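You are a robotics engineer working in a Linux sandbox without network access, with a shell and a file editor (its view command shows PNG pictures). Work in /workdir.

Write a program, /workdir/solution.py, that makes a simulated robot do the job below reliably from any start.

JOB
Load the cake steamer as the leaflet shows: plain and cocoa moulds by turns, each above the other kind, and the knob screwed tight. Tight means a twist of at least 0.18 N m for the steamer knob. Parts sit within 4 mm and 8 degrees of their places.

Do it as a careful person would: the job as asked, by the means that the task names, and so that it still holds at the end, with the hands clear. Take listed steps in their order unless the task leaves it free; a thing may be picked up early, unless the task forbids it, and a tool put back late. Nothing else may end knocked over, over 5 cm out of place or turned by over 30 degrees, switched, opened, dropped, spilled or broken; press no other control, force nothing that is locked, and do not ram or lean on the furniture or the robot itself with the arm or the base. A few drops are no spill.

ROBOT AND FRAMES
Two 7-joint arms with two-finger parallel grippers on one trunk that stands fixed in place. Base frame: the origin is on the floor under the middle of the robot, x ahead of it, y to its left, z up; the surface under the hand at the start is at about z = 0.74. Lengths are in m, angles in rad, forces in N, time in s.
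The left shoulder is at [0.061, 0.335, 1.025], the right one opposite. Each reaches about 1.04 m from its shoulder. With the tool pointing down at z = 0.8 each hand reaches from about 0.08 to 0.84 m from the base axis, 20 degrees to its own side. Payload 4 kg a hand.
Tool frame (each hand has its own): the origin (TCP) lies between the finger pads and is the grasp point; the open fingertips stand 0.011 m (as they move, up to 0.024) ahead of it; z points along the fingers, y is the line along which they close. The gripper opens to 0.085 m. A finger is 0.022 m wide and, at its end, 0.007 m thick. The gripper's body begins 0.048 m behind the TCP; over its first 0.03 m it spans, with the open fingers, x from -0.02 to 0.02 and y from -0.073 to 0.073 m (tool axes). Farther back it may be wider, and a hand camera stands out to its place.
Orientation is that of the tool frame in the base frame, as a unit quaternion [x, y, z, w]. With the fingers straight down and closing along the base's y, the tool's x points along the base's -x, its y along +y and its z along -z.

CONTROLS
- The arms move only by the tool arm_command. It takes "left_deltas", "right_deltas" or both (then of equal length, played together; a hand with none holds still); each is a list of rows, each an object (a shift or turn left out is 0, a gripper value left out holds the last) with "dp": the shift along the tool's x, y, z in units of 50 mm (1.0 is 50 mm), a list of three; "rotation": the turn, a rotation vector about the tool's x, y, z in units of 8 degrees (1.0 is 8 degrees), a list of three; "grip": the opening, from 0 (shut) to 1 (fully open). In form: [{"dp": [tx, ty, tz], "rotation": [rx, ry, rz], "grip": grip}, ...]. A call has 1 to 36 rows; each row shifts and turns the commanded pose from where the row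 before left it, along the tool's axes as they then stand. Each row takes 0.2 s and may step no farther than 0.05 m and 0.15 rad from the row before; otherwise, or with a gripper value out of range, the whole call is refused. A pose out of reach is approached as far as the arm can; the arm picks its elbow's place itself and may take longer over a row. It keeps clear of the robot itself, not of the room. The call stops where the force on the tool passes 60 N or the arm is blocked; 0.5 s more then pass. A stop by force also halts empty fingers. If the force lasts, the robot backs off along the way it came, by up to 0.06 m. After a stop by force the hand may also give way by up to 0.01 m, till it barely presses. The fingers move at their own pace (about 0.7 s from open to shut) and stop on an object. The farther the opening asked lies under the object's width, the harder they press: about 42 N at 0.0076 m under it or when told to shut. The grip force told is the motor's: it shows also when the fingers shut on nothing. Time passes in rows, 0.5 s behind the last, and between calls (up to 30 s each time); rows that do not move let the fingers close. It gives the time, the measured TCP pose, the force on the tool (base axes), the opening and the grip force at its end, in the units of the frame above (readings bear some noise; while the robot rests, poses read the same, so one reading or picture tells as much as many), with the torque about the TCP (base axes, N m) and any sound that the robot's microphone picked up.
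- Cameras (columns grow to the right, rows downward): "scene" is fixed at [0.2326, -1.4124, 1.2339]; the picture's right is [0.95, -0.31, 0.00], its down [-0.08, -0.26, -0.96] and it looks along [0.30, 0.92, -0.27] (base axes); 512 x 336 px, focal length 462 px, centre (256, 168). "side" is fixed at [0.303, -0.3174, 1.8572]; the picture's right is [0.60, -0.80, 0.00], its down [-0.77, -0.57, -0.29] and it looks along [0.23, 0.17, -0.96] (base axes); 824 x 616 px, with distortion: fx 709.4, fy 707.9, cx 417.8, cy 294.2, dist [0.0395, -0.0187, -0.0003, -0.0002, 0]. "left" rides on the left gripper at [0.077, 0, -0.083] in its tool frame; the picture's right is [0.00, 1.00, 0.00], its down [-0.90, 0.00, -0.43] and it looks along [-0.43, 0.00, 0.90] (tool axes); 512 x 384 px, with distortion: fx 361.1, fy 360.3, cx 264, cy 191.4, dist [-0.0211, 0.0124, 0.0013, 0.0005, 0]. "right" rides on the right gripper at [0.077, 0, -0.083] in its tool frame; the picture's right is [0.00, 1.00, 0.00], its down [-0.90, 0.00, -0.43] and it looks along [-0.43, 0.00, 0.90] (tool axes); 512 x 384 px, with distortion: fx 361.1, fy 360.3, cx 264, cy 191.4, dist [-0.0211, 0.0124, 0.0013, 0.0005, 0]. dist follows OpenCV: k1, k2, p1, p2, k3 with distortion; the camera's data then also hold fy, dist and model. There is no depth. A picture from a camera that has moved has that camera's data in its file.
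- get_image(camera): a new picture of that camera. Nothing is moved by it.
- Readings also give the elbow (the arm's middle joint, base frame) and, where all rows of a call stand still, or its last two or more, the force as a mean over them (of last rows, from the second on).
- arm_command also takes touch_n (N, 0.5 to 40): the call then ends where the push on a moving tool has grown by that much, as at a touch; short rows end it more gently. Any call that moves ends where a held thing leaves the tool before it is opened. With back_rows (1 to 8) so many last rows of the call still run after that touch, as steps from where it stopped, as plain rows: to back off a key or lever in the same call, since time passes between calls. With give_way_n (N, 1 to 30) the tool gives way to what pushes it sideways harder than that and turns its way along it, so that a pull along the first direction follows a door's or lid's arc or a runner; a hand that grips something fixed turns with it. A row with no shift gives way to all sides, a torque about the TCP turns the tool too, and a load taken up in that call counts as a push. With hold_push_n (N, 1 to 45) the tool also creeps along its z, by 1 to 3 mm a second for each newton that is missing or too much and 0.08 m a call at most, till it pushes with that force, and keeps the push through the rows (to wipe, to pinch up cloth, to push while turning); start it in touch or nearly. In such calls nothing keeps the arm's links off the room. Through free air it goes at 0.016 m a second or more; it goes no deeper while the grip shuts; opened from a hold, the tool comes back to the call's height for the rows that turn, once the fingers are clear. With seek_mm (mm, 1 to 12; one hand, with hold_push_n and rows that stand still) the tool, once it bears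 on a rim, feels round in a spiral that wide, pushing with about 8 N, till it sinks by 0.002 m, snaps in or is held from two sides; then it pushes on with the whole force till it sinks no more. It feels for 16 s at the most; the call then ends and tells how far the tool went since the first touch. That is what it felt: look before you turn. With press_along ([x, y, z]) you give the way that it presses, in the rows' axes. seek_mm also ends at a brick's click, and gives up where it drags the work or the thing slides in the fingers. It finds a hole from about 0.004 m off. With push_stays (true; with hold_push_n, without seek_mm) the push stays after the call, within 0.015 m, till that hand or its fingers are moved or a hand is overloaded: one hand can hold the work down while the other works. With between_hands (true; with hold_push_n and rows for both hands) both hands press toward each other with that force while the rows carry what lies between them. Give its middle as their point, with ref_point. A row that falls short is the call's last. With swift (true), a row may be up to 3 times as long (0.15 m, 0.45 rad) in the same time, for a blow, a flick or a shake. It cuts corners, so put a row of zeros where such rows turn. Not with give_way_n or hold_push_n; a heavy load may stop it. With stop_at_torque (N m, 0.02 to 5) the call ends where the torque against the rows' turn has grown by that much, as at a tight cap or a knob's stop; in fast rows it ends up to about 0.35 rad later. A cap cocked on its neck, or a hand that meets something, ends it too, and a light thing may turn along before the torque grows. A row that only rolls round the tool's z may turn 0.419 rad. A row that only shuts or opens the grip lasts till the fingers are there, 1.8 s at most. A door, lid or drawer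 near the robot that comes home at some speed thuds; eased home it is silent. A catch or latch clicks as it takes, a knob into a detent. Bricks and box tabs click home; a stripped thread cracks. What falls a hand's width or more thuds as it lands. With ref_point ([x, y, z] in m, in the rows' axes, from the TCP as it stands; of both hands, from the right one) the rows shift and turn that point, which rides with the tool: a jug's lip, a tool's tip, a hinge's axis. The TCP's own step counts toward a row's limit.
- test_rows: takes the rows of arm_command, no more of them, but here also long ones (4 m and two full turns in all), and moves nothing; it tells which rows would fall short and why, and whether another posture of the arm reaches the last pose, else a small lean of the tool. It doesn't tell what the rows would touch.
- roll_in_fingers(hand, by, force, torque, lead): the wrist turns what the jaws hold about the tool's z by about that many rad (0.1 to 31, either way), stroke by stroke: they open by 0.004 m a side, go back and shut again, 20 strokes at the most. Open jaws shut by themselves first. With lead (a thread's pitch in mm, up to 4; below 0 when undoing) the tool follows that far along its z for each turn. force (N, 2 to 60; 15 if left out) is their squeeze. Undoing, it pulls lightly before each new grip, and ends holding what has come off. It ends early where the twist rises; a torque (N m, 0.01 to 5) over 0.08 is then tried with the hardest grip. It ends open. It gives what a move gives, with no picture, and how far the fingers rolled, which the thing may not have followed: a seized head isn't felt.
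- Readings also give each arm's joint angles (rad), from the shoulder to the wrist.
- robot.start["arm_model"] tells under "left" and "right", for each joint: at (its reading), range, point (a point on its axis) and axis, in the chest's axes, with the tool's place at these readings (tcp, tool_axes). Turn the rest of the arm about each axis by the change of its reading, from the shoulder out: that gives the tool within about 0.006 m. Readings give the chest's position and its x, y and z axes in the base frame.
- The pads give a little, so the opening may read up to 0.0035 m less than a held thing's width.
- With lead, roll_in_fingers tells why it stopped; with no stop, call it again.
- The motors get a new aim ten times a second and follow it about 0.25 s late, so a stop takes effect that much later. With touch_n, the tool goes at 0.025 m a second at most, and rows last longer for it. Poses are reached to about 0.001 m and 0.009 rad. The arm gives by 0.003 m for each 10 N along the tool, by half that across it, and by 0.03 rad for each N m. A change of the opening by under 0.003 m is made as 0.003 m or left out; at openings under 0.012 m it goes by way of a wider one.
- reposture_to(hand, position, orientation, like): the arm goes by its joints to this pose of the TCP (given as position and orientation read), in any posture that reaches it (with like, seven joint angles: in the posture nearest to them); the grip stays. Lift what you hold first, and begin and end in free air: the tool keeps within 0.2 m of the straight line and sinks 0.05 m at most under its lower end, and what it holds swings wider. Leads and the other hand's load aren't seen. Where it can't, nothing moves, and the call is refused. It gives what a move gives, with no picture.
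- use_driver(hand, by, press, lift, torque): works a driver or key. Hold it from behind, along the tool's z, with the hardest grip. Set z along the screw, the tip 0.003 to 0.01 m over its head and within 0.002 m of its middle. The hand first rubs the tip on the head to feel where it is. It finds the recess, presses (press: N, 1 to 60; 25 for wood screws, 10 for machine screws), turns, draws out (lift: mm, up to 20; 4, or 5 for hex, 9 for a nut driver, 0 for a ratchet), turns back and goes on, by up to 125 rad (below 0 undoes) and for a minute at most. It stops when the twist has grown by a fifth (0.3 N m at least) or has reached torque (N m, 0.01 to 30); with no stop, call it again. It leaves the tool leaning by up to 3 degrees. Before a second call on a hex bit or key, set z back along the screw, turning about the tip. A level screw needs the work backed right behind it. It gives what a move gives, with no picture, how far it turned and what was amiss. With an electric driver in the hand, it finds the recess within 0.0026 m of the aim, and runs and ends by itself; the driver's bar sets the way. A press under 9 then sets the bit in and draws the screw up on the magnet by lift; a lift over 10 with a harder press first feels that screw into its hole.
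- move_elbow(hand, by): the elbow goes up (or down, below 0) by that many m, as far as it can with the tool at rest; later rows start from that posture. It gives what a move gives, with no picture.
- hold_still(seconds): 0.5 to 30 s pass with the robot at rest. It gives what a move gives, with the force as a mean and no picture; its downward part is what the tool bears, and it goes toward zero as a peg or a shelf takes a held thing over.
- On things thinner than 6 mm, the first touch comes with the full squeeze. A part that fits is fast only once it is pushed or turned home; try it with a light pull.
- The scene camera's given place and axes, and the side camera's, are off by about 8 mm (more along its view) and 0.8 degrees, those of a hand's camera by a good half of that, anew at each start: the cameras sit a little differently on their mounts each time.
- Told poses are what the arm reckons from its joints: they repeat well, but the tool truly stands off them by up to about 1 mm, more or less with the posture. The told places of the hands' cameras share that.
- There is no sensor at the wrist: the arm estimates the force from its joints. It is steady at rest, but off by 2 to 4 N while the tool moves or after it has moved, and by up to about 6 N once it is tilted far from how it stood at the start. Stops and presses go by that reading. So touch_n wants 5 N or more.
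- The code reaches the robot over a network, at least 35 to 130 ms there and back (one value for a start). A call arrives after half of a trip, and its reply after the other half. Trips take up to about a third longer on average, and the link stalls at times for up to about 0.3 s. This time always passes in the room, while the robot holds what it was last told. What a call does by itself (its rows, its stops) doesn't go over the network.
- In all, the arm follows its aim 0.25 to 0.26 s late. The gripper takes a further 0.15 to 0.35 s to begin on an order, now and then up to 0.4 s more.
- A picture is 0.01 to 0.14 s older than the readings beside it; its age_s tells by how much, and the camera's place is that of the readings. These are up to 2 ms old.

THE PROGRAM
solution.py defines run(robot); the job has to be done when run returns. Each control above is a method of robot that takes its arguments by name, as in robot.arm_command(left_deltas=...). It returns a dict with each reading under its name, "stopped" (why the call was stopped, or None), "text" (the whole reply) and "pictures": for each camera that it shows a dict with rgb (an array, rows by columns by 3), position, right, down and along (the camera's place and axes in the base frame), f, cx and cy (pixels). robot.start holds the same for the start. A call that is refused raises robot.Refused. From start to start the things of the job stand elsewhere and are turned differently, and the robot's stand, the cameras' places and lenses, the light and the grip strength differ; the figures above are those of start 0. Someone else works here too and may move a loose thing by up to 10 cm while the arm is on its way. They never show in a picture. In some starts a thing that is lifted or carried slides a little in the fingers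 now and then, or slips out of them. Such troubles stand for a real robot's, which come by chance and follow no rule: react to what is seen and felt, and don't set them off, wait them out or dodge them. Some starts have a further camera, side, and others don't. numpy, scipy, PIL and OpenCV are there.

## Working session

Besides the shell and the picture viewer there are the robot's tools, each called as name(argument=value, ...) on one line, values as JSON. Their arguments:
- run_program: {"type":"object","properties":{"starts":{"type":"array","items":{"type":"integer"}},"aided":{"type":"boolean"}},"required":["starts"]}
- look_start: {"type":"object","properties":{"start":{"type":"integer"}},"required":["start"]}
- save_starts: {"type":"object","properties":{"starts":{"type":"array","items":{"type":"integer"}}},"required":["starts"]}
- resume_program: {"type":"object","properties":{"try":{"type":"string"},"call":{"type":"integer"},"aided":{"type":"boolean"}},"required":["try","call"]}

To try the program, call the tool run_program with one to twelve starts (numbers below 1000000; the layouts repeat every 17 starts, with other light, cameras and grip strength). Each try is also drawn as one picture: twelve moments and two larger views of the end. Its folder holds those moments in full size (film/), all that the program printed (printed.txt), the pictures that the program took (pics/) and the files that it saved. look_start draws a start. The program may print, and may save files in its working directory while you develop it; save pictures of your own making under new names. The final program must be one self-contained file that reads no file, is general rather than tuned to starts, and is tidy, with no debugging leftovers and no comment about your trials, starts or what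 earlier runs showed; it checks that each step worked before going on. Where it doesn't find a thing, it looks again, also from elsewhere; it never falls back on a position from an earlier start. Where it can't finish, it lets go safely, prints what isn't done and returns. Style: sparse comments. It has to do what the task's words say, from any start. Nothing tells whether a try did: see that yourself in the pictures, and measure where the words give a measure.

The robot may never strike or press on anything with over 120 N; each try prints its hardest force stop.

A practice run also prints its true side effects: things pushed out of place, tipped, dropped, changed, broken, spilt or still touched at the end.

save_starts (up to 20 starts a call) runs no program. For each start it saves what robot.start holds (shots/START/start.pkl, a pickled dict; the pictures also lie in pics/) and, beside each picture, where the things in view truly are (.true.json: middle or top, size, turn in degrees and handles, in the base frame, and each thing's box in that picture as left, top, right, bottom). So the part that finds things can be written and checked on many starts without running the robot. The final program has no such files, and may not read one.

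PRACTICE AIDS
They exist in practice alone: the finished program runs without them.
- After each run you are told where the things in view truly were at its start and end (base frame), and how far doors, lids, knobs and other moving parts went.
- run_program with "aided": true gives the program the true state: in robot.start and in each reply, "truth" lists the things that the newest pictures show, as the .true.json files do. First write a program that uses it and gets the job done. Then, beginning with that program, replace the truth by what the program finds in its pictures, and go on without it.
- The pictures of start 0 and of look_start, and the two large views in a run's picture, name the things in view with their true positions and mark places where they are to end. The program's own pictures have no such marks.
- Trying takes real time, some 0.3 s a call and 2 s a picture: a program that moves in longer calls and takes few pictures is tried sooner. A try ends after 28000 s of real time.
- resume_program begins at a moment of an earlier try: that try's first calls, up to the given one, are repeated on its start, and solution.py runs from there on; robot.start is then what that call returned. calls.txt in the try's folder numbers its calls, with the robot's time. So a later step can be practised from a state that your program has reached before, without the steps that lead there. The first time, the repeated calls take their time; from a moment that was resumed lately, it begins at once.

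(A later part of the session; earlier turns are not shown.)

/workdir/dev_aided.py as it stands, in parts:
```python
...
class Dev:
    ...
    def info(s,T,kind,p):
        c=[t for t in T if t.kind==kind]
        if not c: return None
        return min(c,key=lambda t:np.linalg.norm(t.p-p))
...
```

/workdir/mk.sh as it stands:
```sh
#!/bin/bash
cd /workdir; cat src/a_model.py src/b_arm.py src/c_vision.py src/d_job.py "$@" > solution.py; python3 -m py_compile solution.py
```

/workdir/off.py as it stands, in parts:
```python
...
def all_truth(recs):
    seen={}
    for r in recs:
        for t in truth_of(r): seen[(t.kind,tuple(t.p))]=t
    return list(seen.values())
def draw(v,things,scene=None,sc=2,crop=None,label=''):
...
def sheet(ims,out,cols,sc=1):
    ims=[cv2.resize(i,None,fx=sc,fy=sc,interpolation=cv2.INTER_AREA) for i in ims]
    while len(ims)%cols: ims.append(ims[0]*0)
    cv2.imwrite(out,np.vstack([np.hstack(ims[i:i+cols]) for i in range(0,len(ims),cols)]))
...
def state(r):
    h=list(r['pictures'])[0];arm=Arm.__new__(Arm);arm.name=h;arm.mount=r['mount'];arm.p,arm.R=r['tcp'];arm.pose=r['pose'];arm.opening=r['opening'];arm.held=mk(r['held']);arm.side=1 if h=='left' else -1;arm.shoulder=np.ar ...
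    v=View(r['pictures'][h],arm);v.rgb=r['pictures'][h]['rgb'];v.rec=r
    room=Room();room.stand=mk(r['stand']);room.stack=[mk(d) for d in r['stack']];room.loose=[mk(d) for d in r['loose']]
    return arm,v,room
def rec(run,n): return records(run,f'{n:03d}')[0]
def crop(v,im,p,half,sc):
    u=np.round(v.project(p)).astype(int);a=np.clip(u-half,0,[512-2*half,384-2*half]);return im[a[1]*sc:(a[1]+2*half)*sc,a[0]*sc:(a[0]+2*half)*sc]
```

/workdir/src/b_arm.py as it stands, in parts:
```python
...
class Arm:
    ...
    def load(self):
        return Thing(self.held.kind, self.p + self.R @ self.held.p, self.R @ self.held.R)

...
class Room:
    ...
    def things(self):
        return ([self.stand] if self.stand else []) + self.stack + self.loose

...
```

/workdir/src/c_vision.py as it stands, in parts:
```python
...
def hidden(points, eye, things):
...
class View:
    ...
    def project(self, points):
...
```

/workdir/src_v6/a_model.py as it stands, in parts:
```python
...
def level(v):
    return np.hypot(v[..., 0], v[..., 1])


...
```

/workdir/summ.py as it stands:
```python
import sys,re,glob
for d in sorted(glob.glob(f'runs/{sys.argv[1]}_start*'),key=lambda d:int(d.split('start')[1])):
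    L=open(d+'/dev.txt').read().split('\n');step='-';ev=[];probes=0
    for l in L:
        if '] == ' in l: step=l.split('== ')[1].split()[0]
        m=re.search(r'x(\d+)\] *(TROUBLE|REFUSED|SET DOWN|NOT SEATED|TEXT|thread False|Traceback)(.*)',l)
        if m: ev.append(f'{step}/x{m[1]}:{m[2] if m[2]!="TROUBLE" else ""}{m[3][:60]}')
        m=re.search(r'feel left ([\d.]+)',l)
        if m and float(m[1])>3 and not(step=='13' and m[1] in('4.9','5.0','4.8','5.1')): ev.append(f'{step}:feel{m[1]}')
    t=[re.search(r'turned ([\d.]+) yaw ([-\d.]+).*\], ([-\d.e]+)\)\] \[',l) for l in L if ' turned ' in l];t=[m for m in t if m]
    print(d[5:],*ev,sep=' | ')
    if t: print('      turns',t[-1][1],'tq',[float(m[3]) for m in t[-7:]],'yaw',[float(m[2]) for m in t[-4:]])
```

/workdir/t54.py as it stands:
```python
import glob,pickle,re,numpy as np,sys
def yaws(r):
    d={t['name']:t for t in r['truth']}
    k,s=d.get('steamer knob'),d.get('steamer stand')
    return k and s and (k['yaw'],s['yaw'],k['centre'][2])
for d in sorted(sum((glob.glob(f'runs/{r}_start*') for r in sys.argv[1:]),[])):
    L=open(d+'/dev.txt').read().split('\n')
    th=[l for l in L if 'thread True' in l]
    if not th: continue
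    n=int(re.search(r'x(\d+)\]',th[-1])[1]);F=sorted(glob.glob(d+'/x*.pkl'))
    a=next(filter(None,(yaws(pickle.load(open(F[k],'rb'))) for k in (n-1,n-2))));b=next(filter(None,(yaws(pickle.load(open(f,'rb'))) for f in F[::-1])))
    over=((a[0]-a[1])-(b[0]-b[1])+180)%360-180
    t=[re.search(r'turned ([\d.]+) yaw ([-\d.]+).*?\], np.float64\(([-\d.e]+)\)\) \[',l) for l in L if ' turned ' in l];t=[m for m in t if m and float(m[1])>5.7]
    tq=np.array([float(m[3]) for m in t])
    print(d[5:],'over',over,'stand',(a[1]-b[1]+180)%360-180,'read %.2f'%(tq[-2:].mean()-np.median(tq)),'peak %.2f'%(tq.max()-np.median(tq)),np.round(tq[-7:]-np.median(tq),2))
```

run_program(starts=[10,210,213,214,216,217,218,219,220,221,222,223], aided=true)

```text
start 10: the program ran to its end; ended at 931 s after 486 calls; force stops 0; side effects: none; picture: runs/032_start10/film.png
truly, at the start (base frame, m): steamer stand middle [0.601, -0.125, 0.834], turned -94.0 degrees; steamer tier middle [0.667, 0.205, 0.753], turned -90.0 degrees; drip cover middle [0.657, -0.44, 0.757], turned -87.0 degrees; spacer tube middle [0.678, 0.089, 0.761], turned 7.0 degrees; spacer tube middle [0.689, -0.297, 0.761], turned -77.0 degrees; grip sleeve middle [0.737, 0.002, 0.75], turned -107.0 degrees; plain batter mould middle [0.515, 0.165, 0.76], turned -90.0 degrees; cocoa batter mould middle [0.515, 0.075, 0.76], turned -90.0 degrees; cocoa batter mould middle [0.611, 0.05, 0.76], turned 44.0 degrees; plain batter mould middle [0.525, 0.242, 0.76], turned -31.0 degrees; cocoa batter mould middle [0.582, -0.307, 0.76], turned -87.0 degrees; plain batter mould middle [0.483, -0.506, 0.76], turned 173.0 degrees; plain batter mould middle [0.486, -0.395, 0.76], turned -173.0 degrees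; cocoa batter mould middle [0.498, -0.319, 0.76], turned -87.0 degrees; steamer knob middle [0.737, -0.186, 0.749], turned 73.0 degrees; brown baking tray middle [0.603, -0.398, 0.746], turned -87.0 degrees
truly, at the end (base frame, m): steamer stand middle [0.602, -0.126, 0.834], turned -102.0 degrees; steamer tier middle [0.602, -0.126, 0.829], turned -102.0 degrees; drip cover middle [0.602, -0.126, 0.885], turned -86.0 degrees; spacer tube middle [0.602, -0.126, 0.803], turned -2.0 degrees; grip sleeve middle [0.602, -0.126, 0.908], turned -117.0 degrees; plain batter mould middle [0.647, -0.097, 0.771], turned -97.0 degrees; cocoa batter mould middle [0.559, -0.156, 0.822], turned -98.0 degrees; cocoa batter mould middle [0.573, -0.082, 0.771], turned 36.0 degrees; plain batter mould middle [0.574, -0.082, 0.822], turned -38.0 degrees; cocoa batter mould middle [0.646, -0.096, 0.822], turned -95.0 degrees; plain batter mould middle [0.557, -0.155, 0.771], turned 164.0 degrees; plain batter mould middle [0.632, -0.17, 0.822], turned 178.0 degrees; cocoa batter mould middle [0.63, -0.171, 0.771], turned -93.0 degrees; steamer knob middle [0.602, -0.126, 0.927], turned 35.0 degrees; checked tea towel middle [0.607, 0.425, 0.762], its own corners [[0.524, 0.496, 0.745], [0.524, 0.364, 0.745], [0.679, 0.356, 0.78], [0.649, 0.496, 0.746]], 21% lying open; small blue tray middle [0.605, 0.425, 0.76], turned -90.0 degrees
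The steamer is loaded; the knob took a twist of about 0.32 N m.

start 210: the program ran to its end; ended at 873 s after 479 calls; force stops 0; side effects: none; picture: runs/032_start210/film.png
truly, at the start (base frame, m): steamer stand middle [0.603, -0.083, 0.834], turned 91.0 degrees; steamer tier middle [0.712, 0.269, 0.753], turned -90.0 degrees; drip cover middle [0.709, -0.396, 0.757], turned -90.0 degrees; spacer tube middle [0.704, 0.105, 0.761], turned -173.0 degrees; spacer tube middle [0.712, -0.256, 0.761], turned -90.0 degrees; grip sleeve middle [0.789, -0.083, 0.75], turned 8.0 degrees; plain batter mould middle [0.56, 0.229, 0.76], turned -90.0 degrees; cocoa batter mould middle [0.56, 0.139, 0.76], turned -90.0 degrees; cocoa batter mould middle [0.636, 0.108, 0.76], turned -62.0 degrees; plain batter mould middle [0.56, 0.319, 0.76], turned -90.0 degrees; cocoa batter mould middle [0.642, -0.259, 0.76], turned -90.0 degrees; plain batter mould middle [0.531, -0.446, 0.76], turned -14.0 degrees; plain batter mould middle [0.567, -0.366, 0.76], turned 4.0 degrees; cocoa batter mould middle [0.485, -0.298, 0.756], turned -65.0 degrees; steamer knob middle [0.777, -0.252, 0.753], turned 55.0 degrees; brown baking tray middle [0.657, -0.351, 0.746], turned -90.0 degrees
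truly, at the end (base frame, m): steamer stand middle [0.602, -0.081, 0.834], turned 91.0 degrees; steamer tier middle [0.602, -0.082, 0.829], turned -90.0 degrees; drip cover middle [0.602, -0.08, 0.885], turned -93.0 degrees; spacer tube middle [0.602, -0.081, 0.803], turned -172.0 degrees; spacer tube middle [0.602, -0.081, 0.855], turned -86.0 degrees; grip sleeve middle [0.603, -0.082, 0.908], turned 6.0 degrees; plain batter mould middle [0.639, -0.044, 0.771], turned -90.0 degrees; cocoa batter mould middle [0.639, -0.045, 0.822], turned -90.0 degrees; cocoa batter mould middle [0.565, -0.045, 0.771], turned -63.0 degrees; plain batter mould middle [0.565, -0.045, 0.822], turned -91.0 degrees; cocoa batter mould middle [0.638, -0.117, 0.771], turned -91.0 degrees; plain batter mould middle [0.565, -0.119, 0.771], turned -14.0 degrees; plain batter mould middle [0.64, -0.119, 0.822], turned 4.0 degrees; cocoa batter mould middle [0.566, -0.119, 0.822], turned -67.0 degrees; steamer knob middle [0.602, -0.081, 0.927], turned 27.0 degrees; checked tea towel middle [0.657, 0.475, 0.762], its own corners [[0.574, 0.546, 0.745], [0.574, 0.414, 0.745], [0.729, 0.406, 0.78], [0.699, 0.546, 0.746]], 21% lying open
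The steamer is loaded; the knob took a twist of about 0.40 N m.

start 213: the program ran to its end; ended at 1075 s after 559 calls; force stops 0; side effects: none; picture: runs/032_start213/film.png
truly, at the start (base frame, m): steamer stand middle [0.652, -0.051, 0.834], turned -84.0 degrees; steamer tier middle [0.717, 0.255, 0.753], turned -90.0 degrees; drip cover middle [0.717, -0.385, 0.757], turned -90.0 degrees; spacer tube middle [0.701, 0.088, 0.761], turned -145.0 degrees; spacer tube middle [0.708, -0.233, 0.761], turned 53.0 degrees; grip sleeve middle [0.793, 0.042, 0.75], turned -176.0 degrees; plain batter mould middle [0.557, 0.23, 0.76], turned 29.0 degrees; cocoa batter mould middle [0.544, 0.113, 0.76], turned -43.0 degrees; cocoa batter mould middle [0.65, 0.118, 0.76], turned -90.0 degrees; plain batter mould middle [0.571, 0.322, 0.76], turned -139.0 degrees; cocoa batter mould middle [0.65, -0.248, 0.76], turned -90.0 degrees; plain batter mould middle [0.565, -0.435, 0.76], turned -90.0 degrees; plain batter mould middle [0.565, -0.345, 0.76], turned -90.0 degrees; cocoa batter mould middle [0.434, -0.228, 0.756], turned 53.0 degrees; steamer knob middle [0.777, -0.245, 0.753], turned -90.0 degrees; brown baking tray middle [0.665, -0.34, 0.746], turned -90.0 degrees
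truly, at the end (base frame, m): steamer stand middle [0.652, -0.052, 0.834], turned -89.0 degrees; steamer tier middle [0.652, -0.052, 0.829], turned -179.0 degrees; drip cover middle [0.651, -0.052, 0.885], turned -96.0 degrees; spacer tube middle [0.653, -0.052, 0.803], turned -176.0 degrees; spacer tube middle [0.652, -0.053, 0.855], turned 48.0 degrees; grip sleeve middle [0.651, -0.052, 0.908], turned -180.0 degrees; plain batter mould middle [0.614, -0.015, 0.822], turned 24.0 degrees; cocoa batter mould middle [0.614, -0.017, 0.771], turned -49.0 degrees; cocoa batter mould middle [0.617, -0.089, 0.822], turned -95.0 degrees; plain batter mould middle [0.688, -0.013, 0.771], turned -143.0 degrees; cocoa batter mould middle [0.688, -0.016, 0.822], turned -94.0 degrees; plain batter mould middle [0.616, -0.091, 0.771], turned -96.0 degrees; plain batter mould middle [0.691, -0.089, 0.822], turned -75.0 degrees; cocoa batter mould middle [0.689, -0.089, 0.771], turned 43.0 degrees; steamer knob middle [0.652, -0.052, 0.927], turned -124.0 degrees; checked tea towel middle [0.657, 0.474, 0.762], its own corners [[0.574, 0.546, 0.745], [0.574, 0.413, 0.745], [0.73, 0.406, 0.78], [0.7, 0.546, 0.746]], 21% lying open
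The steamer is loaded; the knob took a twist of about 0.28 N m.

start 214: the program ran to its end; ended at 1018 s after 550 calls; force stops 0; side effects: none; picture: runs/032_start214/film.png
truly, at the start (base frame, m): steamer stand middle [0.601, -0.125, 0.834], turned -94.0 degrees; steamer tier middle [0.667, 0.205, 0.753], turned -90.0 degrees; drip cover middle [0.657, -0.44, 0.757], turned -87.0 degrees; spacer tube middle [0.678, 0.089, 0.761], turned 7.0 degrees; spacer tube middle [0.689, -0.297, 0.761], turned -77.0 degrees; grip sleeve middle [0.737, 0.002, 0.75], turned -107.0 degrees; plain batter mould middle [0.515, 0.165, 0.76], turned -90.0 degrees; cocoa batter mould middle [0.515, 0.075, 0.76], turned -90.0 degrees; cocoa batter mould middle [0.611, 0.05, 0.76], turned 44.0 degrees; plain batter mould middle [0.525, 0.242, 0.76], turned -31.0 degrees; cocoa batter mould middle [0.582, -0.307, 0.76], turned -87.0 degrees; plain batter mould middle [0.483, -0.506, 0.76], turned 173.0 degrees; plain batter mould middle [0.486, -0.395, 0.76], turned -173.0 degrees; cocoa batter mould middle [0.498, -0.319, 0.76], turned -87.0 degrees; steamer knob middle [0.737, -0.186, 0.749], turned 73.0 degrees; black baking tray middle [0.615, 0.16, 0.746], turned -90.0 degrees
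truly, at the end (base frame, m): steamer stand middle [0.603, -0.126, 0.834], turned -98.0 degrees; steamer tier middle [0.603, -0.126, 0.829], turned -98.0 degrees; drip cover middle [0.604, -0.126, 0.885], turned -91.0 degrees; spacer tube middle [0.603, -0.126, 0.803], turned 2.0 degrees; spacer tube middle [0.604, -0.126, 0.855], turned -81.0 degrees; grip sleeve middle [0.603, -0.125, 0.908], turned -114.0 degrees; plain batter mould middle [0.645, -0.094, 0.771], turned -93.0 degrees; cocoa batter mould middle [0.562, -0.158, 0.822], turned -94.0 degrees; cocoa batter mould middle [0.646, -0.094, 0.822], turned -70.0 degrees; plain batter mould middle [0.573, -0.084, 0.822], turned -34.0 degrees; cocoa batter mould middle [0.572, -0.085, 0.771], turned -90.0 degrees; plain batter mould middle [0.634, -0.168, 0.822], turned -172.0 degrees; plain batter mould middle [0.56, -0.157, 0.771], turned -175.0 degrees; cocoa batter mould middle [0.635, -0.168, 0.771], turned -89.0 degrees; steamer knob middle [0.603, -0.126, 0.927], turned 48.0 degrees; checked tea towel middle [0.607, 0.425, 0.762], its own corners [[0.524, 0.496, 0.745], [0.524, 0.364, 0.745], [0.679, 0.356, 0.78], [0.649, 0.496, 0.746]], 21% lying open
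The steamer is loaded; the knob took a twist of about 0.18 N m.

start 216: the program ran to its end; ended at 927 s after 505 calls; force stops 0; side effects: none; picture: runs/032_start216/film.png
truly, at the start (base frame, m): steamer stand middle [0.625, -0.013, 0.834], turned -98.0 degrees; steamer tier middle [0.667, 0.305, 0.753], turned -90.0 degrees; drip cover middle [0.667, -0.335, 0.757], turned -90.0 degrees; spacer tube middle [0.681, 0.15, 0.761], turned -43.0 degrees; spacer tube middle [0.677, -0.224, 0.761], turned 93.0 degrees; grip sleeve middle [0.727, 0.165, 0.754], turned -90.0 degrees; plain batter mould middle [0.515, 0.265, 0.76], turned -90.0 degrees; cocoa batter mould middle [0.515, 0.175, 0.76], turned -90.0 degrees; cocoa batter mould middle [0.618, 0.147, 0.76], turned 123.0 degrees; plain batter mould middle [0.515, 0.355, 0.76], turned -90.0 degrees; cocoa batter mould middle [0.6, -0.198, 0.76], turned -90.0 degrees; plain batter mould middle [0.496, -0.404, 0.76], turned 149.0 degrees; plain batter mould middle [0.5, -0.292, 0.76], turned -79.0 degrees; cocoa batter mould middle [0.52, -0.175, 0.76], turned 99.0 degrees; steamer knob middle [0.727, -0.195, 0.753], turned -90.0 degrees; brown baking tray middle [0.615, -0.29, 0.746], turned -90.0 degrees
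truly, at the end (base frame, m): steamer stand middle [0.555, -0.008, 0.834], turned -103.0 degrees; steamer tier middle [0.555, -0.008, 0.829], turned -104.0 degrees; drip cover middle [0.555, -0.008, 0.885], turned -97.0 degrees; spacer tube middle [0.554, -0.008, 0.855], turned -50.0 degrees; spacer tube middle [0.555, -0.009, 0.803], turned 89.0 degrees; grip sleeve middle [0.554, -0.008, 0.908], turned -97.0 degrees; plain batter mould middle [0.599, 0.02, 0.771], turned -95.0 degrees; cocoa batter mould middle [0.6, 0.019, 0.822], turned -96.0 degrees; cocoa batter mould middle [0.527, 0.036, 0.771], turned 98.0 degrees; plain batter mould middle [0.528, 0.037, 0.822], turned -96.0 degrees; cocoa batter mould middle [0.582, -0.052, 0.771], turned -95.0 degrees; plain batter mould middle [0.511, -0.036, 0.771], turned 145.0 degrees; plain batter mould middle [0.582, -0.053, 0.822], turned -75.0 degrees; cocoa batter mould middle [0.511, -0.036, 0.822], turned 93.0 degrees; steamer knob middle [0.555, -0.008, 0.927], turned -116.0 degrees; checked tea towel middle [0.607, 0.525, 0.762], its own corners [[0.524, 0.596, 0.745], [0.524, 0.464, 0.745], [0.679, 0.456, 0.78], [0.649, 0.596, 0.746]], 21% lying open
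The steamer is loaded; the knob took a twist of about 0.32 N m.

start 217: the program ran to its end; ended at 910 s after 487 calls; force stops 0; side effects: none; picture: runs/032_start217/film.png
truly, at the start (base frame, m): steamer stand middle [0.646, 0.002, 0.834], turned 97.0 degrees; steamer tier middle [0.767, 0.305, 0.753], turned -90.0 degrees; drip cover middle [0.767, -0.335, 0.757], turned -90.0 degrees; spacer tube middle [0.785, 0.143, 0.761], turned -143.0 degrees; spacer tube middle [0.644, -0.215, 0.761], turned 131.0 degrees; grip sleeve middle [0.827, 0.165, 0.754], turned -90.0 degrees; plain batter mould middle [0.615, 0.265, 0.76], turned -90.0 degrees; cocoa batter mould middle [0.615, 0.175, 0.76], turned -90.0 degrees; cocoa batter mould middle [0.7, 0.168, 0.76], turned -90.0 degrees; plain batter mould middle [0.589, 0.362, 0.76], turned -130.0 degrees; cocoa batter mould middle [0.7, -0.198, 0.76], turned -90.0 degrees; plain batter mould middle [0.615, -0.385, 0.76], turned -90.0 degrees; plain batter mould middle [0.606, -0.293, 0.76], turned 67.0 degrees; cocoa batter mould middle [0.529, -0.187, 0.756], turned -38.0 degrees; steamer knob middle [0.827, -0.195, 0.753], turned -90.0 degrees; black baking tray middle [0.715, 0.26, 0.746], turned -90.0 degrees
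truly, at the end (base frame, m): steamer stand middle [0.647, 0.002, 0.834], turned 97.0 degrees; steamer tier middle [0.647, 0.002, 0.829], turned -82.0 degrees; drip cover middle [0.647, 0.002, 0.885], turned -89.0 degrees; spacer tube middle [0.648, 0.001, 0.855], turned 175.0 degrees; spacer tube middle [0.647, 0.002, 0.803], turned 131.0 degrees; grip sleeve middle [0.647, 0.002, 0.908], turned -96.0 degrees; plain batter mould middle [0.68, 0.042, 0.771], turned -90.0 degrees; cocoa batter mould middle [0.617, -0.04, 0.822], turned -91.0 degrees; cocoa batter mould middle [0.679, 0.044, 0.822], turned -91.0 degrees; plain batter mould middle [0.605, 0.033, 0.822], turned -129.0 degrees; cocoa batter mould middle [0.606, 0.034, 0.771], turned -91.0 degrees; plain batter mould middle [0.616, -0.04, 0.771], turned -91.0 degrees; plain batter mould middle [0.69, -0.029, 0.822], turned 78.0 degrees; cocoa batter mould middle [0.688, -0.029, 0.771], turned -48.0 degrees; steamer knob middle [0.647, 0.002, 0.927], turned -124.0 degrees; checked tea towel middle [0.707, 0.525, 0.762], its own corners [[0.624, 0.596, 0.745], [0.624, 0.464, 0.745], [0.779, 0.456, 0.78], [0.749, 0.596, 0.746]], 21% lying open
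The steamer is loaded; the knob took a twist of about 0.42 N m.

start 218: the program ran to its end; ended at 976 s after 513 calls; force stops 0; side effects: none; picture: runs/032_start218/film.png
truly, at the start (base frame, m): steamer stand middle [0.619, -0.061, 0.834], turned 84.0 degrees; steamer tier middle [0.717, 0.255, 0.753], turned -90.0 degrees; drip cover middle [0.717, -0.385, 0.757], turned -90.0 degrees; spacer tube middle [0.72, 0.115, 0.761], turned -90.0 degrees; spacer tube middle [0.726, -0.228, 0.761], turned 147.0 degrees; grip sleeve middle [0.777, 0.094, 0.754], turned 123.0 degrees; plain batter mould middle [0.556, 0.232, 0.76], turned 9.0 degrees; cocoa batter mould middle [0.544, 0.131, 0.76], turned -35.0 degrees; cocoa batter mould middle [0.66, 0.099, 0.76], turned 132.0 degrees; plain batter mould middle [0.565, 0.305, 0.76], turned -90.0 degrees; cocoa batter mould middle [0.65, -0.248, 0.76], turned -90.0 degrees; plain batter mould middle [0.579, -0.445, 0.76], turned -95.0 degrees; plain batter mould middle [0.552, -0.34, 0.76], turned 38.0 degrees; cocoa batter mould middle [0.555, -0.245, 0.76], turned -66.0 degrees; steamer knob middle [0.787, -0.232, 0.753], turned -55.0 degrees; brown baking tray middle [0.665, -0.34, 0.746], turned -90.0 degrees
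truly, at the end (base frame, m): steamer stand middle [0.618, -0.06, 0.834], turned 77.0 degrees; steamer tier middle [0.619, -0.061, 0.829], turned -103.0 degrees; drip cover middle [0.618, -0.06, 0.885], turned -100.0 degrees; spacer tube middle [0.619, -0.06, 0.803], turned -97.0 degrees; spacer tube middle [0.618, -0.06, 0.855], turned 139.0 degrees; grip sleeve middle [0.619, -0.06, 0.908], turned 114.0 degrees; plain batter mould middle [0.663, -0.031, 0.771], turned 2.0 degrees; cocoa batter mould middle [0.663, -0.033, 0.822], turned -44.0 degrees; cocoa batter mould middle [0.589, -0.016, 0.771], turned 126.0 degrees; plain batter mould middle [0.591, -0.016, 0.822], turned -97.0 degrees; cocoa batter mould middle [0.575, -0.089, 0.822], turned -98.0 degrees; plain batter mould middle [0.647, -0.106, 0.822], turned -83.0 degrees; plain batter mould middle [0.574, -0.089, 0.771], turned 31.0 degrees; cocoa batter mould middle [0.647, -0.104, 0.771], turned -72.0 degrees; steamer knob middle [0.618, -0.06, 0.927], turned -93.0 degrees; checked tea towel middle [0.657, 0.474, 0.762], its own corners [[0.574, 0.546, 0.745], [0.574, 0.413, 0.745], [0.73, 0.406, 0.78], [0.7, 0.546, 0.746]], 21% lying open
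The steamer is loaded; the knob took a twist of about 0.42 N m.

start 219: the program ran to its end; ended at 914 s after 484 calls; force stops 0; side effects: none; picture: runs/032_start219/film.png
truly, at the start (base frame, m): steamer stand middle [0.601, -0.061, 0.834], turned -93.0 degrees; steamer tier middle [0.667, 0.255, 0.753], turned -90.0 degrees; drip cover middle [0.667, -0.385, 0.757], turned -90.0 degrees; spacer tube middle [0.67, 0.115, 0.761], turned -90.0 degrees; spacer tube middle [0.548, -0.257, 0.761], turned 119.0 degrees; grip sleeve middle [0.727, 0.115, 0.754], turned -90.0 degrees; plain batter mould middle [0.497, 0.218, 0.76], turned -93.0 degrees; cocoa batter mould middle [0.515, 0.125, 0.76], turned -90.0 degrees; cocoa batter mould middle [0.6, 0.118, 0.76], turned -90.0 degrees; plain batter mould middle [0.522, 0.329, 0.76], turned -134.0 degrees; cocoa batter mould middle [0.639, -0.24, 0.76], turned -70.0 degrees; plain batter mould middle [0.503, -0.452, 0.76], turned 139.0 degrees; plain batter mould middle [0.533, -0.342, 0.76], turned -9.0 degrees; cocoa batter mould middle [0.424, -0.212, 0.756], turned 149.0 degrees; steamer knob middle [0.734, -0.14, 0.749], turned -41.0 degrees; black baking tray middle [0.615, 0.21, 0.746], turned -90.0 degrees
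truly, at the end (base frame, m): steamer stand middle [0.603, -0.061, 0.834], turned -99.0 degrees; steamer tier middle [0.603, -0.061, 0.829], turned -100.0 degrees; drip cover middle [0.602, -0.061, 0.885], turned -97.0 degrees; spacer tube middle [0.602, -0.061, 0.855], turned -98.0 degrees; spacer tube middle [0.603, -0.061, 0.803], turned 113.0 degrees; grip sleeve middle [0.603, -0.062, 0.908], turned -100.0 degrees; plain batter mould middle [0.573, -0.018, 0.822], turned -100.0 degrees; cocoa batter mould middle [0.633, -0.103, 0.771], turned -96.0 degrees; cocoa batter mould middle [0.573, -0.019, 0.771], turned -92.0 degrees; plain batter mould middle [0.646, -0.03, 0.771], turned -139.0 degrees; cocoa batter mould middle [0.56, -0.092, 0.822], turned -75.0 degrees; plain batter mould middle [0.561, -0.093, 0.771], turned 134.0 degrees; plain batter mould middle [0.634, -0.104, 0.822], turned -17.0 degrees; cocoa batter mould middle [0.647, -0.03, 0.822], turned -158.0 degrees; steamer knob middle [0.603, -0.061, 0.927], turned -81.0 degrees; checked tea towel middle [0.607, 0.475, 0.762], its own corners [[0.524, 0.546, 0.745], [0.524, 0.414, 0.745], [0.679, 0.406, 0.78], [0.649, 0.546, 0.746]], 21% lying open
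The steamer is loaded; the knob took a twist of about 0.35 N m.

start 220: the program ran to its end; ended at 1159 s after 624 calls; force stops 0; side effects: none; picture: runs/032_start220/film.png
truly, at the start (base frame, m): steamer stand middle [0.555, -0.049, 0.834], turned 5.0 degrees; steamer tier middle [0.667, 0.255, 0.753], turned -90.0 degrees; drip cover middle [0.667, -0.385, 0.757], turned -90.0 degrees; spacer tube middle [0.687, 0.107, 0.761], turned 32.0 degrees; spacer tube middle [0.662, -0.253, 0.761], turned -31.0 degrees; grip sleeve middle [0.732, 0.107, 0.754], turned 46.0 degrees; plain batter mould middle [0.515, 0.215, 0.76], turned -90.0 degrees; cocoa batter mould middle [0.515, 0.125, 0.76], turned -90.0 degrees; cocoa batter mould middle [0.6, 0.118, 0.76], turned -90.0 degrees; plain batter mould middle [0.49, 0.321, 0.76], turned 0.0 degrees; cocoa batter mould middle [0.579, -0.236, 0.76], turned 102.0 degrees; plain batter mould middle [0.515, -0.435, 0.76], turned -90.0 degrees; plain batter mould middle [0.515, -0.345, 0.76], turned -90.0 degrees; cocoa batter mould middle [0.495, -0.229, 0.76], turned -10.0 degrees; steamer knob middle [0.727, -0.245, 0.753], turned -90.0 degrees; black baking tray middle [0.615, 0.21, 0.746], turned -90.0 degrees
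truly, at the end (base frame, m): steamer stand middle [0.557, -0.05, 0.834], turned 5.0 degrees; steamer tier middle [0.558, -0.05, 0.829], turned -86.0 degrees; drip cover middle [0.558, -0.049, 0.885], turned -91.0 degrees; spacer tube middle [0.557, -0.05, 0.855], turned 11.0 degrees; spacer tube middle [0.557, -0.05, 0.803], turned -28.0 degrees; grip sleeve middle [0.558, -0.05, 0.908], turned 37.0 degrees; plain batter mould middle [0.518, -0.016, 0.822], turned -91.0 degrees; cocoa batter mould middle [0.592, -0.011, 0.822], turned -91.0 degrees; cocoa batter mould middle [0.517, -0.016, 0.771], turned -90.0 degrees; plain batter mould middle [0.591, -0.011, 0.771], turned 0.0 degrees; cocoa batter mould middle [0.525, -0.09, 0.822], turned 101.0 degrees; plain batter mould middle [0.523, -0.089, 0.77], turned -90.0 degrees; plain batter mould middle [0.598, -0.084, 0.822], turned -91.0 degrees; cocoa batter mould middle [0.597, -0.084, 0.77], turned -10.0 degrees; steamer knob middle [0.557, -0.05, 0.927], turned -120.0 degrees; checked tea towel middle [0.607, 0.475, 0.762], its own corners [[0.524, 0.546, 0.745], [0.524, 0.414, 0.745], [0.679, 0.406, 0.78], [0.649, 0.546, 0.746]], 21% lying open
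The steamer is loaded; the knob took a twist of about 0.42 N m.

start 221: the program ran to its end; ended at 1512 s after 858 calls; force stops 0; side effects: none; picture: runs/032_start221/film.png
truly, at the start (base frame, m): steamer stand middle [0.646, -0.144, 0.834], turned 4.0 degrees; steamer tier middle [0.717, 0.155, 0.753], turned -90.0 degrees; drip cover middle [0.71, -0.498, 0.757], turned 79.0 degrees; spacer tube middle [0.61, 0.08, 0.761], turned 85.0 degrees; spacer tube middle [0.659, -0.353, 0.761], turned 180.0 degrees; grip sleeve middle [0.796, -0.01, 0.754], turned 80.0 degrees; plain batter mould middle [0.542, 0.116, 0.76], turned -164.0 degrees; cocoa batter mould middle [0.55, 0.011, 0.76], turned 135.0 degrees; cocoa batter mould middle [0.65, 0.018, 0.76], turned -90.0 degrees; plain batter mould middle [0.539, 0.212, 0.76], turned -11.0 degrees; cocoa batter mould middle [0.58, -0.349, 0.76], turned 161.0 degrees; plain batter mould middle [0.565, -0.535, 0.76], turned -90.0 degrees; plain batter mould middle [0.565, -0.445, 0.76], turned -90.0 degrees; cocoa batter mould middle [0.413, -0.412, 0.756], turned -82.0 degrees; steamer knob middle [0.777, -0.345, 0.753], turned -90.0 degrees; brown baking tray middle [0.665, -0.44, 0.746], turned -90.0 degrees
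truly, at the end (base frame, m): steamer stand middle [0.646, -0.145, 0.834], turned 4.0 degrees; steamer tier middle [0.647, -0.145, 0.829], turned -85.0 degrees; drip cover middle [0.647, -0.145, 0.885], turned 87.0 degrees; spacer tube middle [0.646, -0.145, 0.803], turned 86.0 degrees; spacer tube middle [0.647, -0.145, 0.855], turned -179.0 degrees; grip sleeve middle [0.647, -0.145, 0.908], turned 81.0 degrees; plain batter mould middle [0.607, -0.112, 0.823], turned -163.0 degrees; cocoa batter mould middle [0.686, -0.178, 0.771], turned 134.0 degrees; cocoa batter mould middle [0.606, -0.111, 0.771], turned -90.0 degrees; plain batter mould middle [0.68, -0.106, 0.771], turned -11.0 degrees; cocoa batter mould middle [0.613, -0.186, 0.822], turned 161.0 degrees; plain batter mould middle [0.688, -0.179, 0.822], turned -52.0 degrees; plain batter mould middle [0.613, -0.185, 0.771], turned -90.0 degrees; cocoa batter mould middle [0.68, -0.104, 0.822], turned -132.0 degrees; steamer knob middle [0.589, -0.231, 0.755], turned 162.0 degrees; checked tea towel middle [0.657, 0.375, 0.762], its own corners [[0.574, 0.446, 0.745], [0.574, 0.314, 0.745], [0.729, 0.306, 0.78], [0.699, 0.446, 0.746]], 21% lying open
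Stopped: no knob was found within reach.
Not done: putting in the knob, screwing the knob tight

start 222: the program ran to its end; ended at 969 s after 543 calls; force stops 0; side effects: none; picture: runs/032_start222/film.png
truly, at the start (base frame, m): steamer stand middle [0.685, -0.036, 0.834], turned 85.0 degrees; steamer tier middle [0.767, 0.305, 0.753], turned -90.0 degrees; drip cover middle [0.767, -0.335, 0.757], turned -90.0 degrees; spacer tube middle [0.756, 0.131, 0.761], turned 102.0 degrees; spacer tube middle [0.762, -0.212, 0.761], turned 99.0 degrees; grip sleeve middle [0.827, 0.165, 0.754], turned -90.0 degrees; plain batter mould middle [0.616, 0.281, 0.76], turned -93.0 degrees; cocoa batter mould middle [0.588, 0.174, 0.76], turned -29.0 degrees; cocoa batter mould middle [0.683, 0.176, 0.76], turned 11.0 degrees; plain batter mould middle [0.615, 0.355, 0.76], turned -90.0 degrees; cocoa batter mould middle [0.7, -0.198, 0.76], turned -90.0 degrees; plain batter mould middle [0.615, -0.385, 0.76], turned -90.0 degrees; plain batter mould middle [0.602, -0.312, 0.76], turned -163.0 degrees; cocoa batter mould middle [0.52, -0.174, 0.756], turned -47.0 degrees; steamer knob middle [0.834, -0.076, 0.749], turned -69.0 degrees
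truly, at the end (base frame, m): steamer stand middle [0.689, -0.038, 0.834], turned 78.0 degrees; steamer tier middle [0.689, -0.038, 0.829], turned -102.0 degrees; drip cover middle [0.69, -0.038, 0.885], turned -105.0 degrees; spacer tube middle [0.689, -0.037, 0.855], turned 90.0 degrees; spacer tube middle [0.689, -0.039, 0.803], turned 90.0 degrees; grip sleeve middle [0.689, -0.039, 0.908], turned -100.0 degrees; plain batter mould middle [0.66, 0.005, 0.822], turned -100.0 degrees; cocoa batter mould middle [0.717, -0.082, 0.771], turned -37.0 degrees; cocoa batter mould middle [0.733, -0.009, 0.822], turned 3.0 degrees; plain batter mould middle [0.733, -0.011, 0.771], turned -97.0 degrees; cocoa batter mould middle [0.66, 0.005, 0.771], turned -96.0 degrees; plain batter mould middle [0.719, -0.083, 0.822], turned -88.0 degrees; plain batter mould middle [0.645, -0.067, 0.771], turned -170.0 degrees; cocoa batter mould middle [0.646, -0.068, 0.822], turned -54.0 degrees; steamer knob middle [0.689, -0.038, 0.927], turned 28.0 degrees; checked tea towel middle [0.707, 0.525, 0.762], its own corners [[0.624, 0.596, 0.745], [0.624, 0.464, 0.745], [0.779, 0.456, 0.78], [0.749, 0.596, 0.746]], 21% lying open
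The steamer is loaded; the knob took a twist of about 0.33 N m.

start 223: the program ran to its end; ended at 1049 s after 572 calls; force stops 0; side effects: none; picture: runs/032_start223/film.png
truly, at the start (base frame, m): steamer stand middle [0.622, -0.062, 0.834], turned 81.0 degrees; steamer tier middle [0.656, 0.275, 0.753], turned -91.0 degrees; drip cover middle [0.667, -0.385, 0.757], turned -90.0 degrees; spacer tube middle [0.669, 0.123, 0.761], turned 114.0 degrees; spacer tube middle [0.673, -0.218, 0.761], turned 160.0 degrees; grip sleeve middle [0.73, 0.139, 0.754], turned -96.0 degrees; plain batter mould middle [0.503, 0.239, 0.76], turned -91.0 degrees; cocoa batter mould middle [0.501, 0.149, 0.76], turned -91.0 degrees; cocoa batter mould middle [0.586, 0.14, 0.76], turned -91.0 degrees; plain batter mould middle [0.495, 0.313, 0.76], turned 162.0 degrees; cocoa batter mould middle [0.609, -0.227, 0.76], turned -122.0 degrees; plain batter mould middle [0.515, -0.435, 0.76], turned -90.0 degrees; plain batter mould middle [0.534, -0.326, 0.76], turned -85.0 degrees; cocoa batter mould middle [0.379, -0.242, 0.756], turned -1.0 degrees; steamer knob middle [0.727, -0.245, 0.753], turned -90.0 degrees; black baking tray middle [0.603, 0.231, 0.746], turned -91.0 degrees
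truly, at the end (base frame, m): steamer stand middle [0.622, -0.062, 0.834], turned 73.0 degrees; steamer tier middle [0.622, -0.062, 0.829], turned 163.0 degrees; drip cover middle [0.621, -0.062, 0.885], turned -98.0 degrees; spacer tube middle [0.622, -0.062, 0.803], turned 106.0 degrees; spacer tube middle [0.622, -0.061, 0.855], turned 150.0 degrees; grip sleeve middle [0.621, -0.062, 0.908], turned -104.0 degrees; plain batter mould middle [0.668, -0.038, 0.771], turned -99.0 degrees; cocoa batter mould middle [0.646, -0.109, 0.771], turned -100.0 degrees; cocoa batter mould middle [0.597, -0.016, 0.771], turned -120.0 degrees; plain batter mould middle [0.597, -0.016, 0.822], turned 154.0 degrees; cocoa batter mould middle [0.577, -0.086, 0.822], turned -130.0 degrees; plain batter mould middle [0.574, -0.087, 0.771], turned -97.0 degrees; plain batter mould middle [0.647, -0.109, 0.822], turned -83.0 degrees; cocoa batter mould middle [0.668, -0.036, 0.822], turned -113.0 degrees; steamer knob middle [0.622, -0.062, 0.927], turned -124.0 degrees; checked tea towel middle [0.607, 0.474, 0.762], its own corners [[0.524, 0.546, 0.745], [0.524, 0.413, 0.745], [0.68, 0.406, 0.78], [0.65, 0.546, 0.746]], 21% lying open
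The steamer is loaded; the knob took a twist of about 0.30 N m.
```

```bash
cd /workdir && ./mk.sh; python3 t54.py 032 2>&1 | cut -c1-150; echo; sed -n '/== 13/,$p' runs/032_start221/dev.txt | grep -v " recognise " | cut -c1-210 | head -50
```

```text
032_start10 over 30.0 stand 8.0 read 0.32 peak 0.41 [0.15 0.21 0.09 0.13 0.19 0.41 0.24]
032_start210 over 28.0 stand 0.0 read 0.40 peak 0.53 [-0.02 -0.01  0.1   0.22  0.28  0.26  0.52]
032_start213 over 29.0 stand 5.0 read 0.28 peak 0.33 [0.1  0.13 0.14 0.29 0.33 0.25 0.3 ]
032_start214 over 22.0 stand 3.0 read 0.18 peak 0.34 [0.04 0.19 0.22 0.12 0.34 0.15 0.21]
032_start216 over 22.0 stand 5.0 read 0.32 peak 0.37 [-0.01  0.04  0.2   0.09  0.24  0.27  0.37]
032_start217 over 34.0 stand 0.0 read 0.42 peak 0.45 [ 0.01 -0.01  0.05  0.15  0.28  0.39  0.44]
032_start218 over 30.0 stand 8.0 read 0.42 peak 0.49 [ 0.1  -0.13  0.01  0.01  0.2   0.36  0.49]
032_start219 over 34.0 stand 6.0 read 0.35 peak 0.44 [0.03 0.08 0.15 0.31 0.35 0.25 0.44]
032_start220 over 31.0 stand 0.0 read 0.42 peak 0.52 [0.   0.21 0.16 0.13 0.2  0.32 0.52]
032_start222 over 25.0 stand 7.0 read 0.33 peak 0.33 [0.   0.19 0.18 0.22 0.2  0.33 0.33]
032_start223 over 27.0 stand 8.0 read 0.30 peak 0.34 [0.16 0.15 0.16 0.02 0.15 0.34 0.26]

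[399 t691 x113] == 13 knob right cost 0.05 lean -10 h -130->-130
[402 t695 x114]   refind 0.53 moved [-0.5 -0.5  0.1] knob err [ 0.2  0.1 -0.2] tilt 0.0/0
[405 t700 x114]   feel left 1.4 F [ 1.8 -0.1 -1.8]
[408 t704 x114]   stopped: stopped in row 9 (right hand): the held thing left the tool; the commanded pose is now the measured one
[408 t704 x114]   TEXT heard: thud
[408 t704 x114]   NOT HELD 0.0205 0.0
[408 t704 x114] TROUBLE the knob slipped out of the fingers
[408 t704 x114] TAKE STOCK
[411 t708 x115]   stack 0.99/139 stand err [ 0.9 -0.2  1. ] tilt 0.0/0 yaw 0.6 | sleeve err [-0.2 -0.3  1. ] tilt 0.0/0 s=0.89/64
[413 t710 x116]   stack 0.99/224 stand err [ 0.8 -0.4  0.5] tilt 0.0/0 yaw 0.6 | knob err [ 57.8  85.6 190.3] tilt 0.0/84 s=0.00/59
[415 t716 x117]   stack 0.81/197 stand err [0.9 0.1 1.2] tilt 0.0/0 yaw 0.7 | knob err [ 57.9  86.1 190.8] tilt 0.0/84 s=0.09/55
[417 t723 x118]   stack 0.88/204 stand err [ 0.2 -0.3 -0.4] tilt 0.0/0 yaw -0.1 | knob err [ 57.2  85.7 189.5] tilt 0.0/84 s=0.05/56
[417 t723 x118] NOT SEATED
[515 t878 x164] TROUBLE no knob was found within reach
[515 t878 x164] TAKE STOCK
[518 t912 x165]   stack 0.97/140 stand err [ 0.9 -0.3  1.2] tilt 0.0/0 yaw 0.6 | sleeve err [-0.2 -0.4  1.2] tilt 0.0/0 s=0.89/63
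[616 t1058 x211] TROUBLE no knob was found within reach
[616 t1058 x211] TAKE STOCK
[619 t1092 x212]   stack 0.98/139 stand err [ 0.7 -0.4  1. ] tilt 0.0/0 yaw 0.6 | sleeve err [-0.4 -0.5  1. ] tilt 0.0/0 s=0.89/63
[717 t1241 x258] TROUBLE no knob was found within reach
[717 t1241 x258] TAKE STOCK
[720 t1276 x259]   stack 0.97/140 stand err [ 0.7 -0.2  1.2] tilt 0.0/0 yaw 0.6 | sleeve err [-0.4 -0.2  1.2] tilt 0.0/0 s=0.90/63
[788 t1384 x290]   reposture right [-0.293  0.134  0.026  1.735 -0.002  1.272  1.717]
[819 t1425 x305] TROUBLE no knob was found within reach
[819 t1425 x305] TAKE STOCK
[822 t1459 x306]   stack 0.97/139 stand err [ 0.8 -0.5  0.9] tilt 0.0/0 yaw 0.6 | sleeve err [-0.3 -0.6  0.9] tilt 0.0/0 s=0.90/63
[856 t1500 x322] TROUBLE no knob was found within reach
[858 t1512 x322] end, real 2166 cpu 694
```

```bash
cd /workdir && python3 summ.py 032 | cut -c1-400
```

```text
032_start10 | 4:feel6.2 | 5:feel6.4 | 10:feel5.0 | 11:feel4.7 | 12:feel5.4
032_start210 | 4:feel6.7 | 5:feel5.9 | 10:feel4.7 | 11:feel4.8 | 12:feel5.8
032_start213 | 3/x44: the cocoa slipped out of the fingers | 3/x48:NOT SEATED | 4:feel6.3 | 5:feel25.1 | 5:feel6.0 | 10:feel4.7 | 11:feel4.7 | 12:feel5.2 | 13:feel4.6 | 13:feel4.6 | 13:feel4.5
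032_start214 | 1/x34: the cocoa is no longer where it was | 4:feel6.2 | 5:feel5.7 | 10:feel5.4 | 11:feel5.1 | 12:feel5.7 | 13:feel5.4 | 13:feel5.2 | 13:feel4.7
032_start216 | 4:feel6.1 | 5:feel5.6 | 10:feel3.1 | 11:feel4.5 | 12:feel3.1 | 13:feel4.2 | 13:feel5.3 | 13:feel5.2
032_start217 | 4:feel6.0 | 5:feel6.2 | 10:feel5.7 | 11:feel5.6 | 12:feel3.9
032_start218 | 4:feel6.2 | 5:feel5.7 | 10:feel3.8 | 11:feel5.1 | 12:feel4.5 | 13:feel4.1 | 13:feel4.6 | 13:feel4.6 | 13:feel4.5 | 13:feel4.3
032_start219 | 4:feel6.0 | 5:feel5.7 | 10:feel3.7 | 11:feel5.7 | 12:feel4.1
032_start220 | 4/x50: the spacer is not in the fingers | 4:feel6.1 | 5/x74: the right hand has no clear way | 5/x74:SET DOWN tier [0.667 0.255 0.744] | 5:feel3.6 | 5:feel6.4 | 10:feel3.4 | 11:feel5.0 | 12:feel8.5 | 12:feel26.4 | 12:feel8.7 | 12:feel3.5
032_start221 | 4:feel6.1 | 5:feel5.4 | 6/x59: the plain is no longer where it was | 10:feel3.7 | 11:feel4.5 | 12:feel3.2 | 13/x114:TEXT heard: thud | 13/x114: the knob slipped out of the fingers | 13/x118:NOT SEATED | 13/x164: no knob was found within reach | 13/x211: no knob was found within reach | 13/x258: no knob was found within reach | 13/x305: no knob was found within reach | 13/x322: no kn
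032_start222 | 1/x34:SET DOWN knob [0.615 0.356 0.744] | 1:feel4.7 | 4:feel6.8 | 5:feel6.7 | 10:feel5.1 | 11:feel4.0 | 12:feel4.3 | 13:feel5.5 | 13:feel5.6 | 13:feel5.6
032_start223 | 4:feel6.3 | 5:feel6.7 | 10:feel4.3 | 11/x85: the cover slipped out of the fingers | 11/x89:NOT SEATED | 11:feel5.3 | 12:feel4.3 | 13:feel4.5 | 13:feel4.6
```

```bash
cd /workdir && grep " recognise " runs/032_start221/dev.txt | tail -8; cat > t55.py <<'E'
from off import *
run='032_start221'
R=[rec(run,n) for n in range(115,165)]
q=[t for t in all_truth(R) if t.kind=='knob'][0];print(q.info);c=np.array(q.info['centre'])
ims=[]
for r in R:
    arm,v,room=state(r);u=v.project(c)
    if 20<u[0]<492 and 20<u[1]<364 and v.open[int(u[1]),int(u[0])] and not hidden(c[None],v.p,room.things())[0]:
        ims.append(crop(v,draw(v,[],sc=4),c,45,4));cv2.putText(ims[-1],r['file'].split('/')[-1][:9]+' %.2f'%level(v.p-c),(5,22),0,.7,(0,255,255),2)
sheet(ims[:15],'o.png',5,.8);print(len(ims))
E
python3 t55.py; python3 - <<'E'
import pickle
L=pickle.load(open('/workdir/runs/032_start221/log.pkl','rb'))
for k,kw,r in L[404:408]: print(k,len(kw.get('right_deltas',[])),r['t'],r['right_position'],r.get('stopped'))
E
```

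```text
[616 t1058 x211] recognise 0
[653 t1133 x228] recognise 0
[685 t1182 x243] recognise 0
[717 t1241 x258] recognise 0
[754 t1316 x275] recognise 1 spa0.51
[786 t1364 x290] recognise 0
[819 t1425 x305] recognise 0
[856 t1500 x322] recognise 2 spa0.54 kno0.51
{'name': 'steamer knob', 'centre': [0.589, -0.231, 0.755], 'size': [0.032, 0.032, 0.018], 'yaw': 162.0, 'tilt': 84, 'foot_top_z': [0.733, 0.777]}
7
arm_command 8 699.6 [0.7755, -0.3455, 0.7768] None
arm_command 1 700.8 [0.7764, -0.3461, 0.7773] None
arm_command 4 702.1 [0.7764, -0.3455, 0.8304] None
arm_command 17 704.5 [0.5254, -0.2412, 0.9871] stopped in row 9 (right hand): the held thing left the tool; the commanded pose is now the measured one
```

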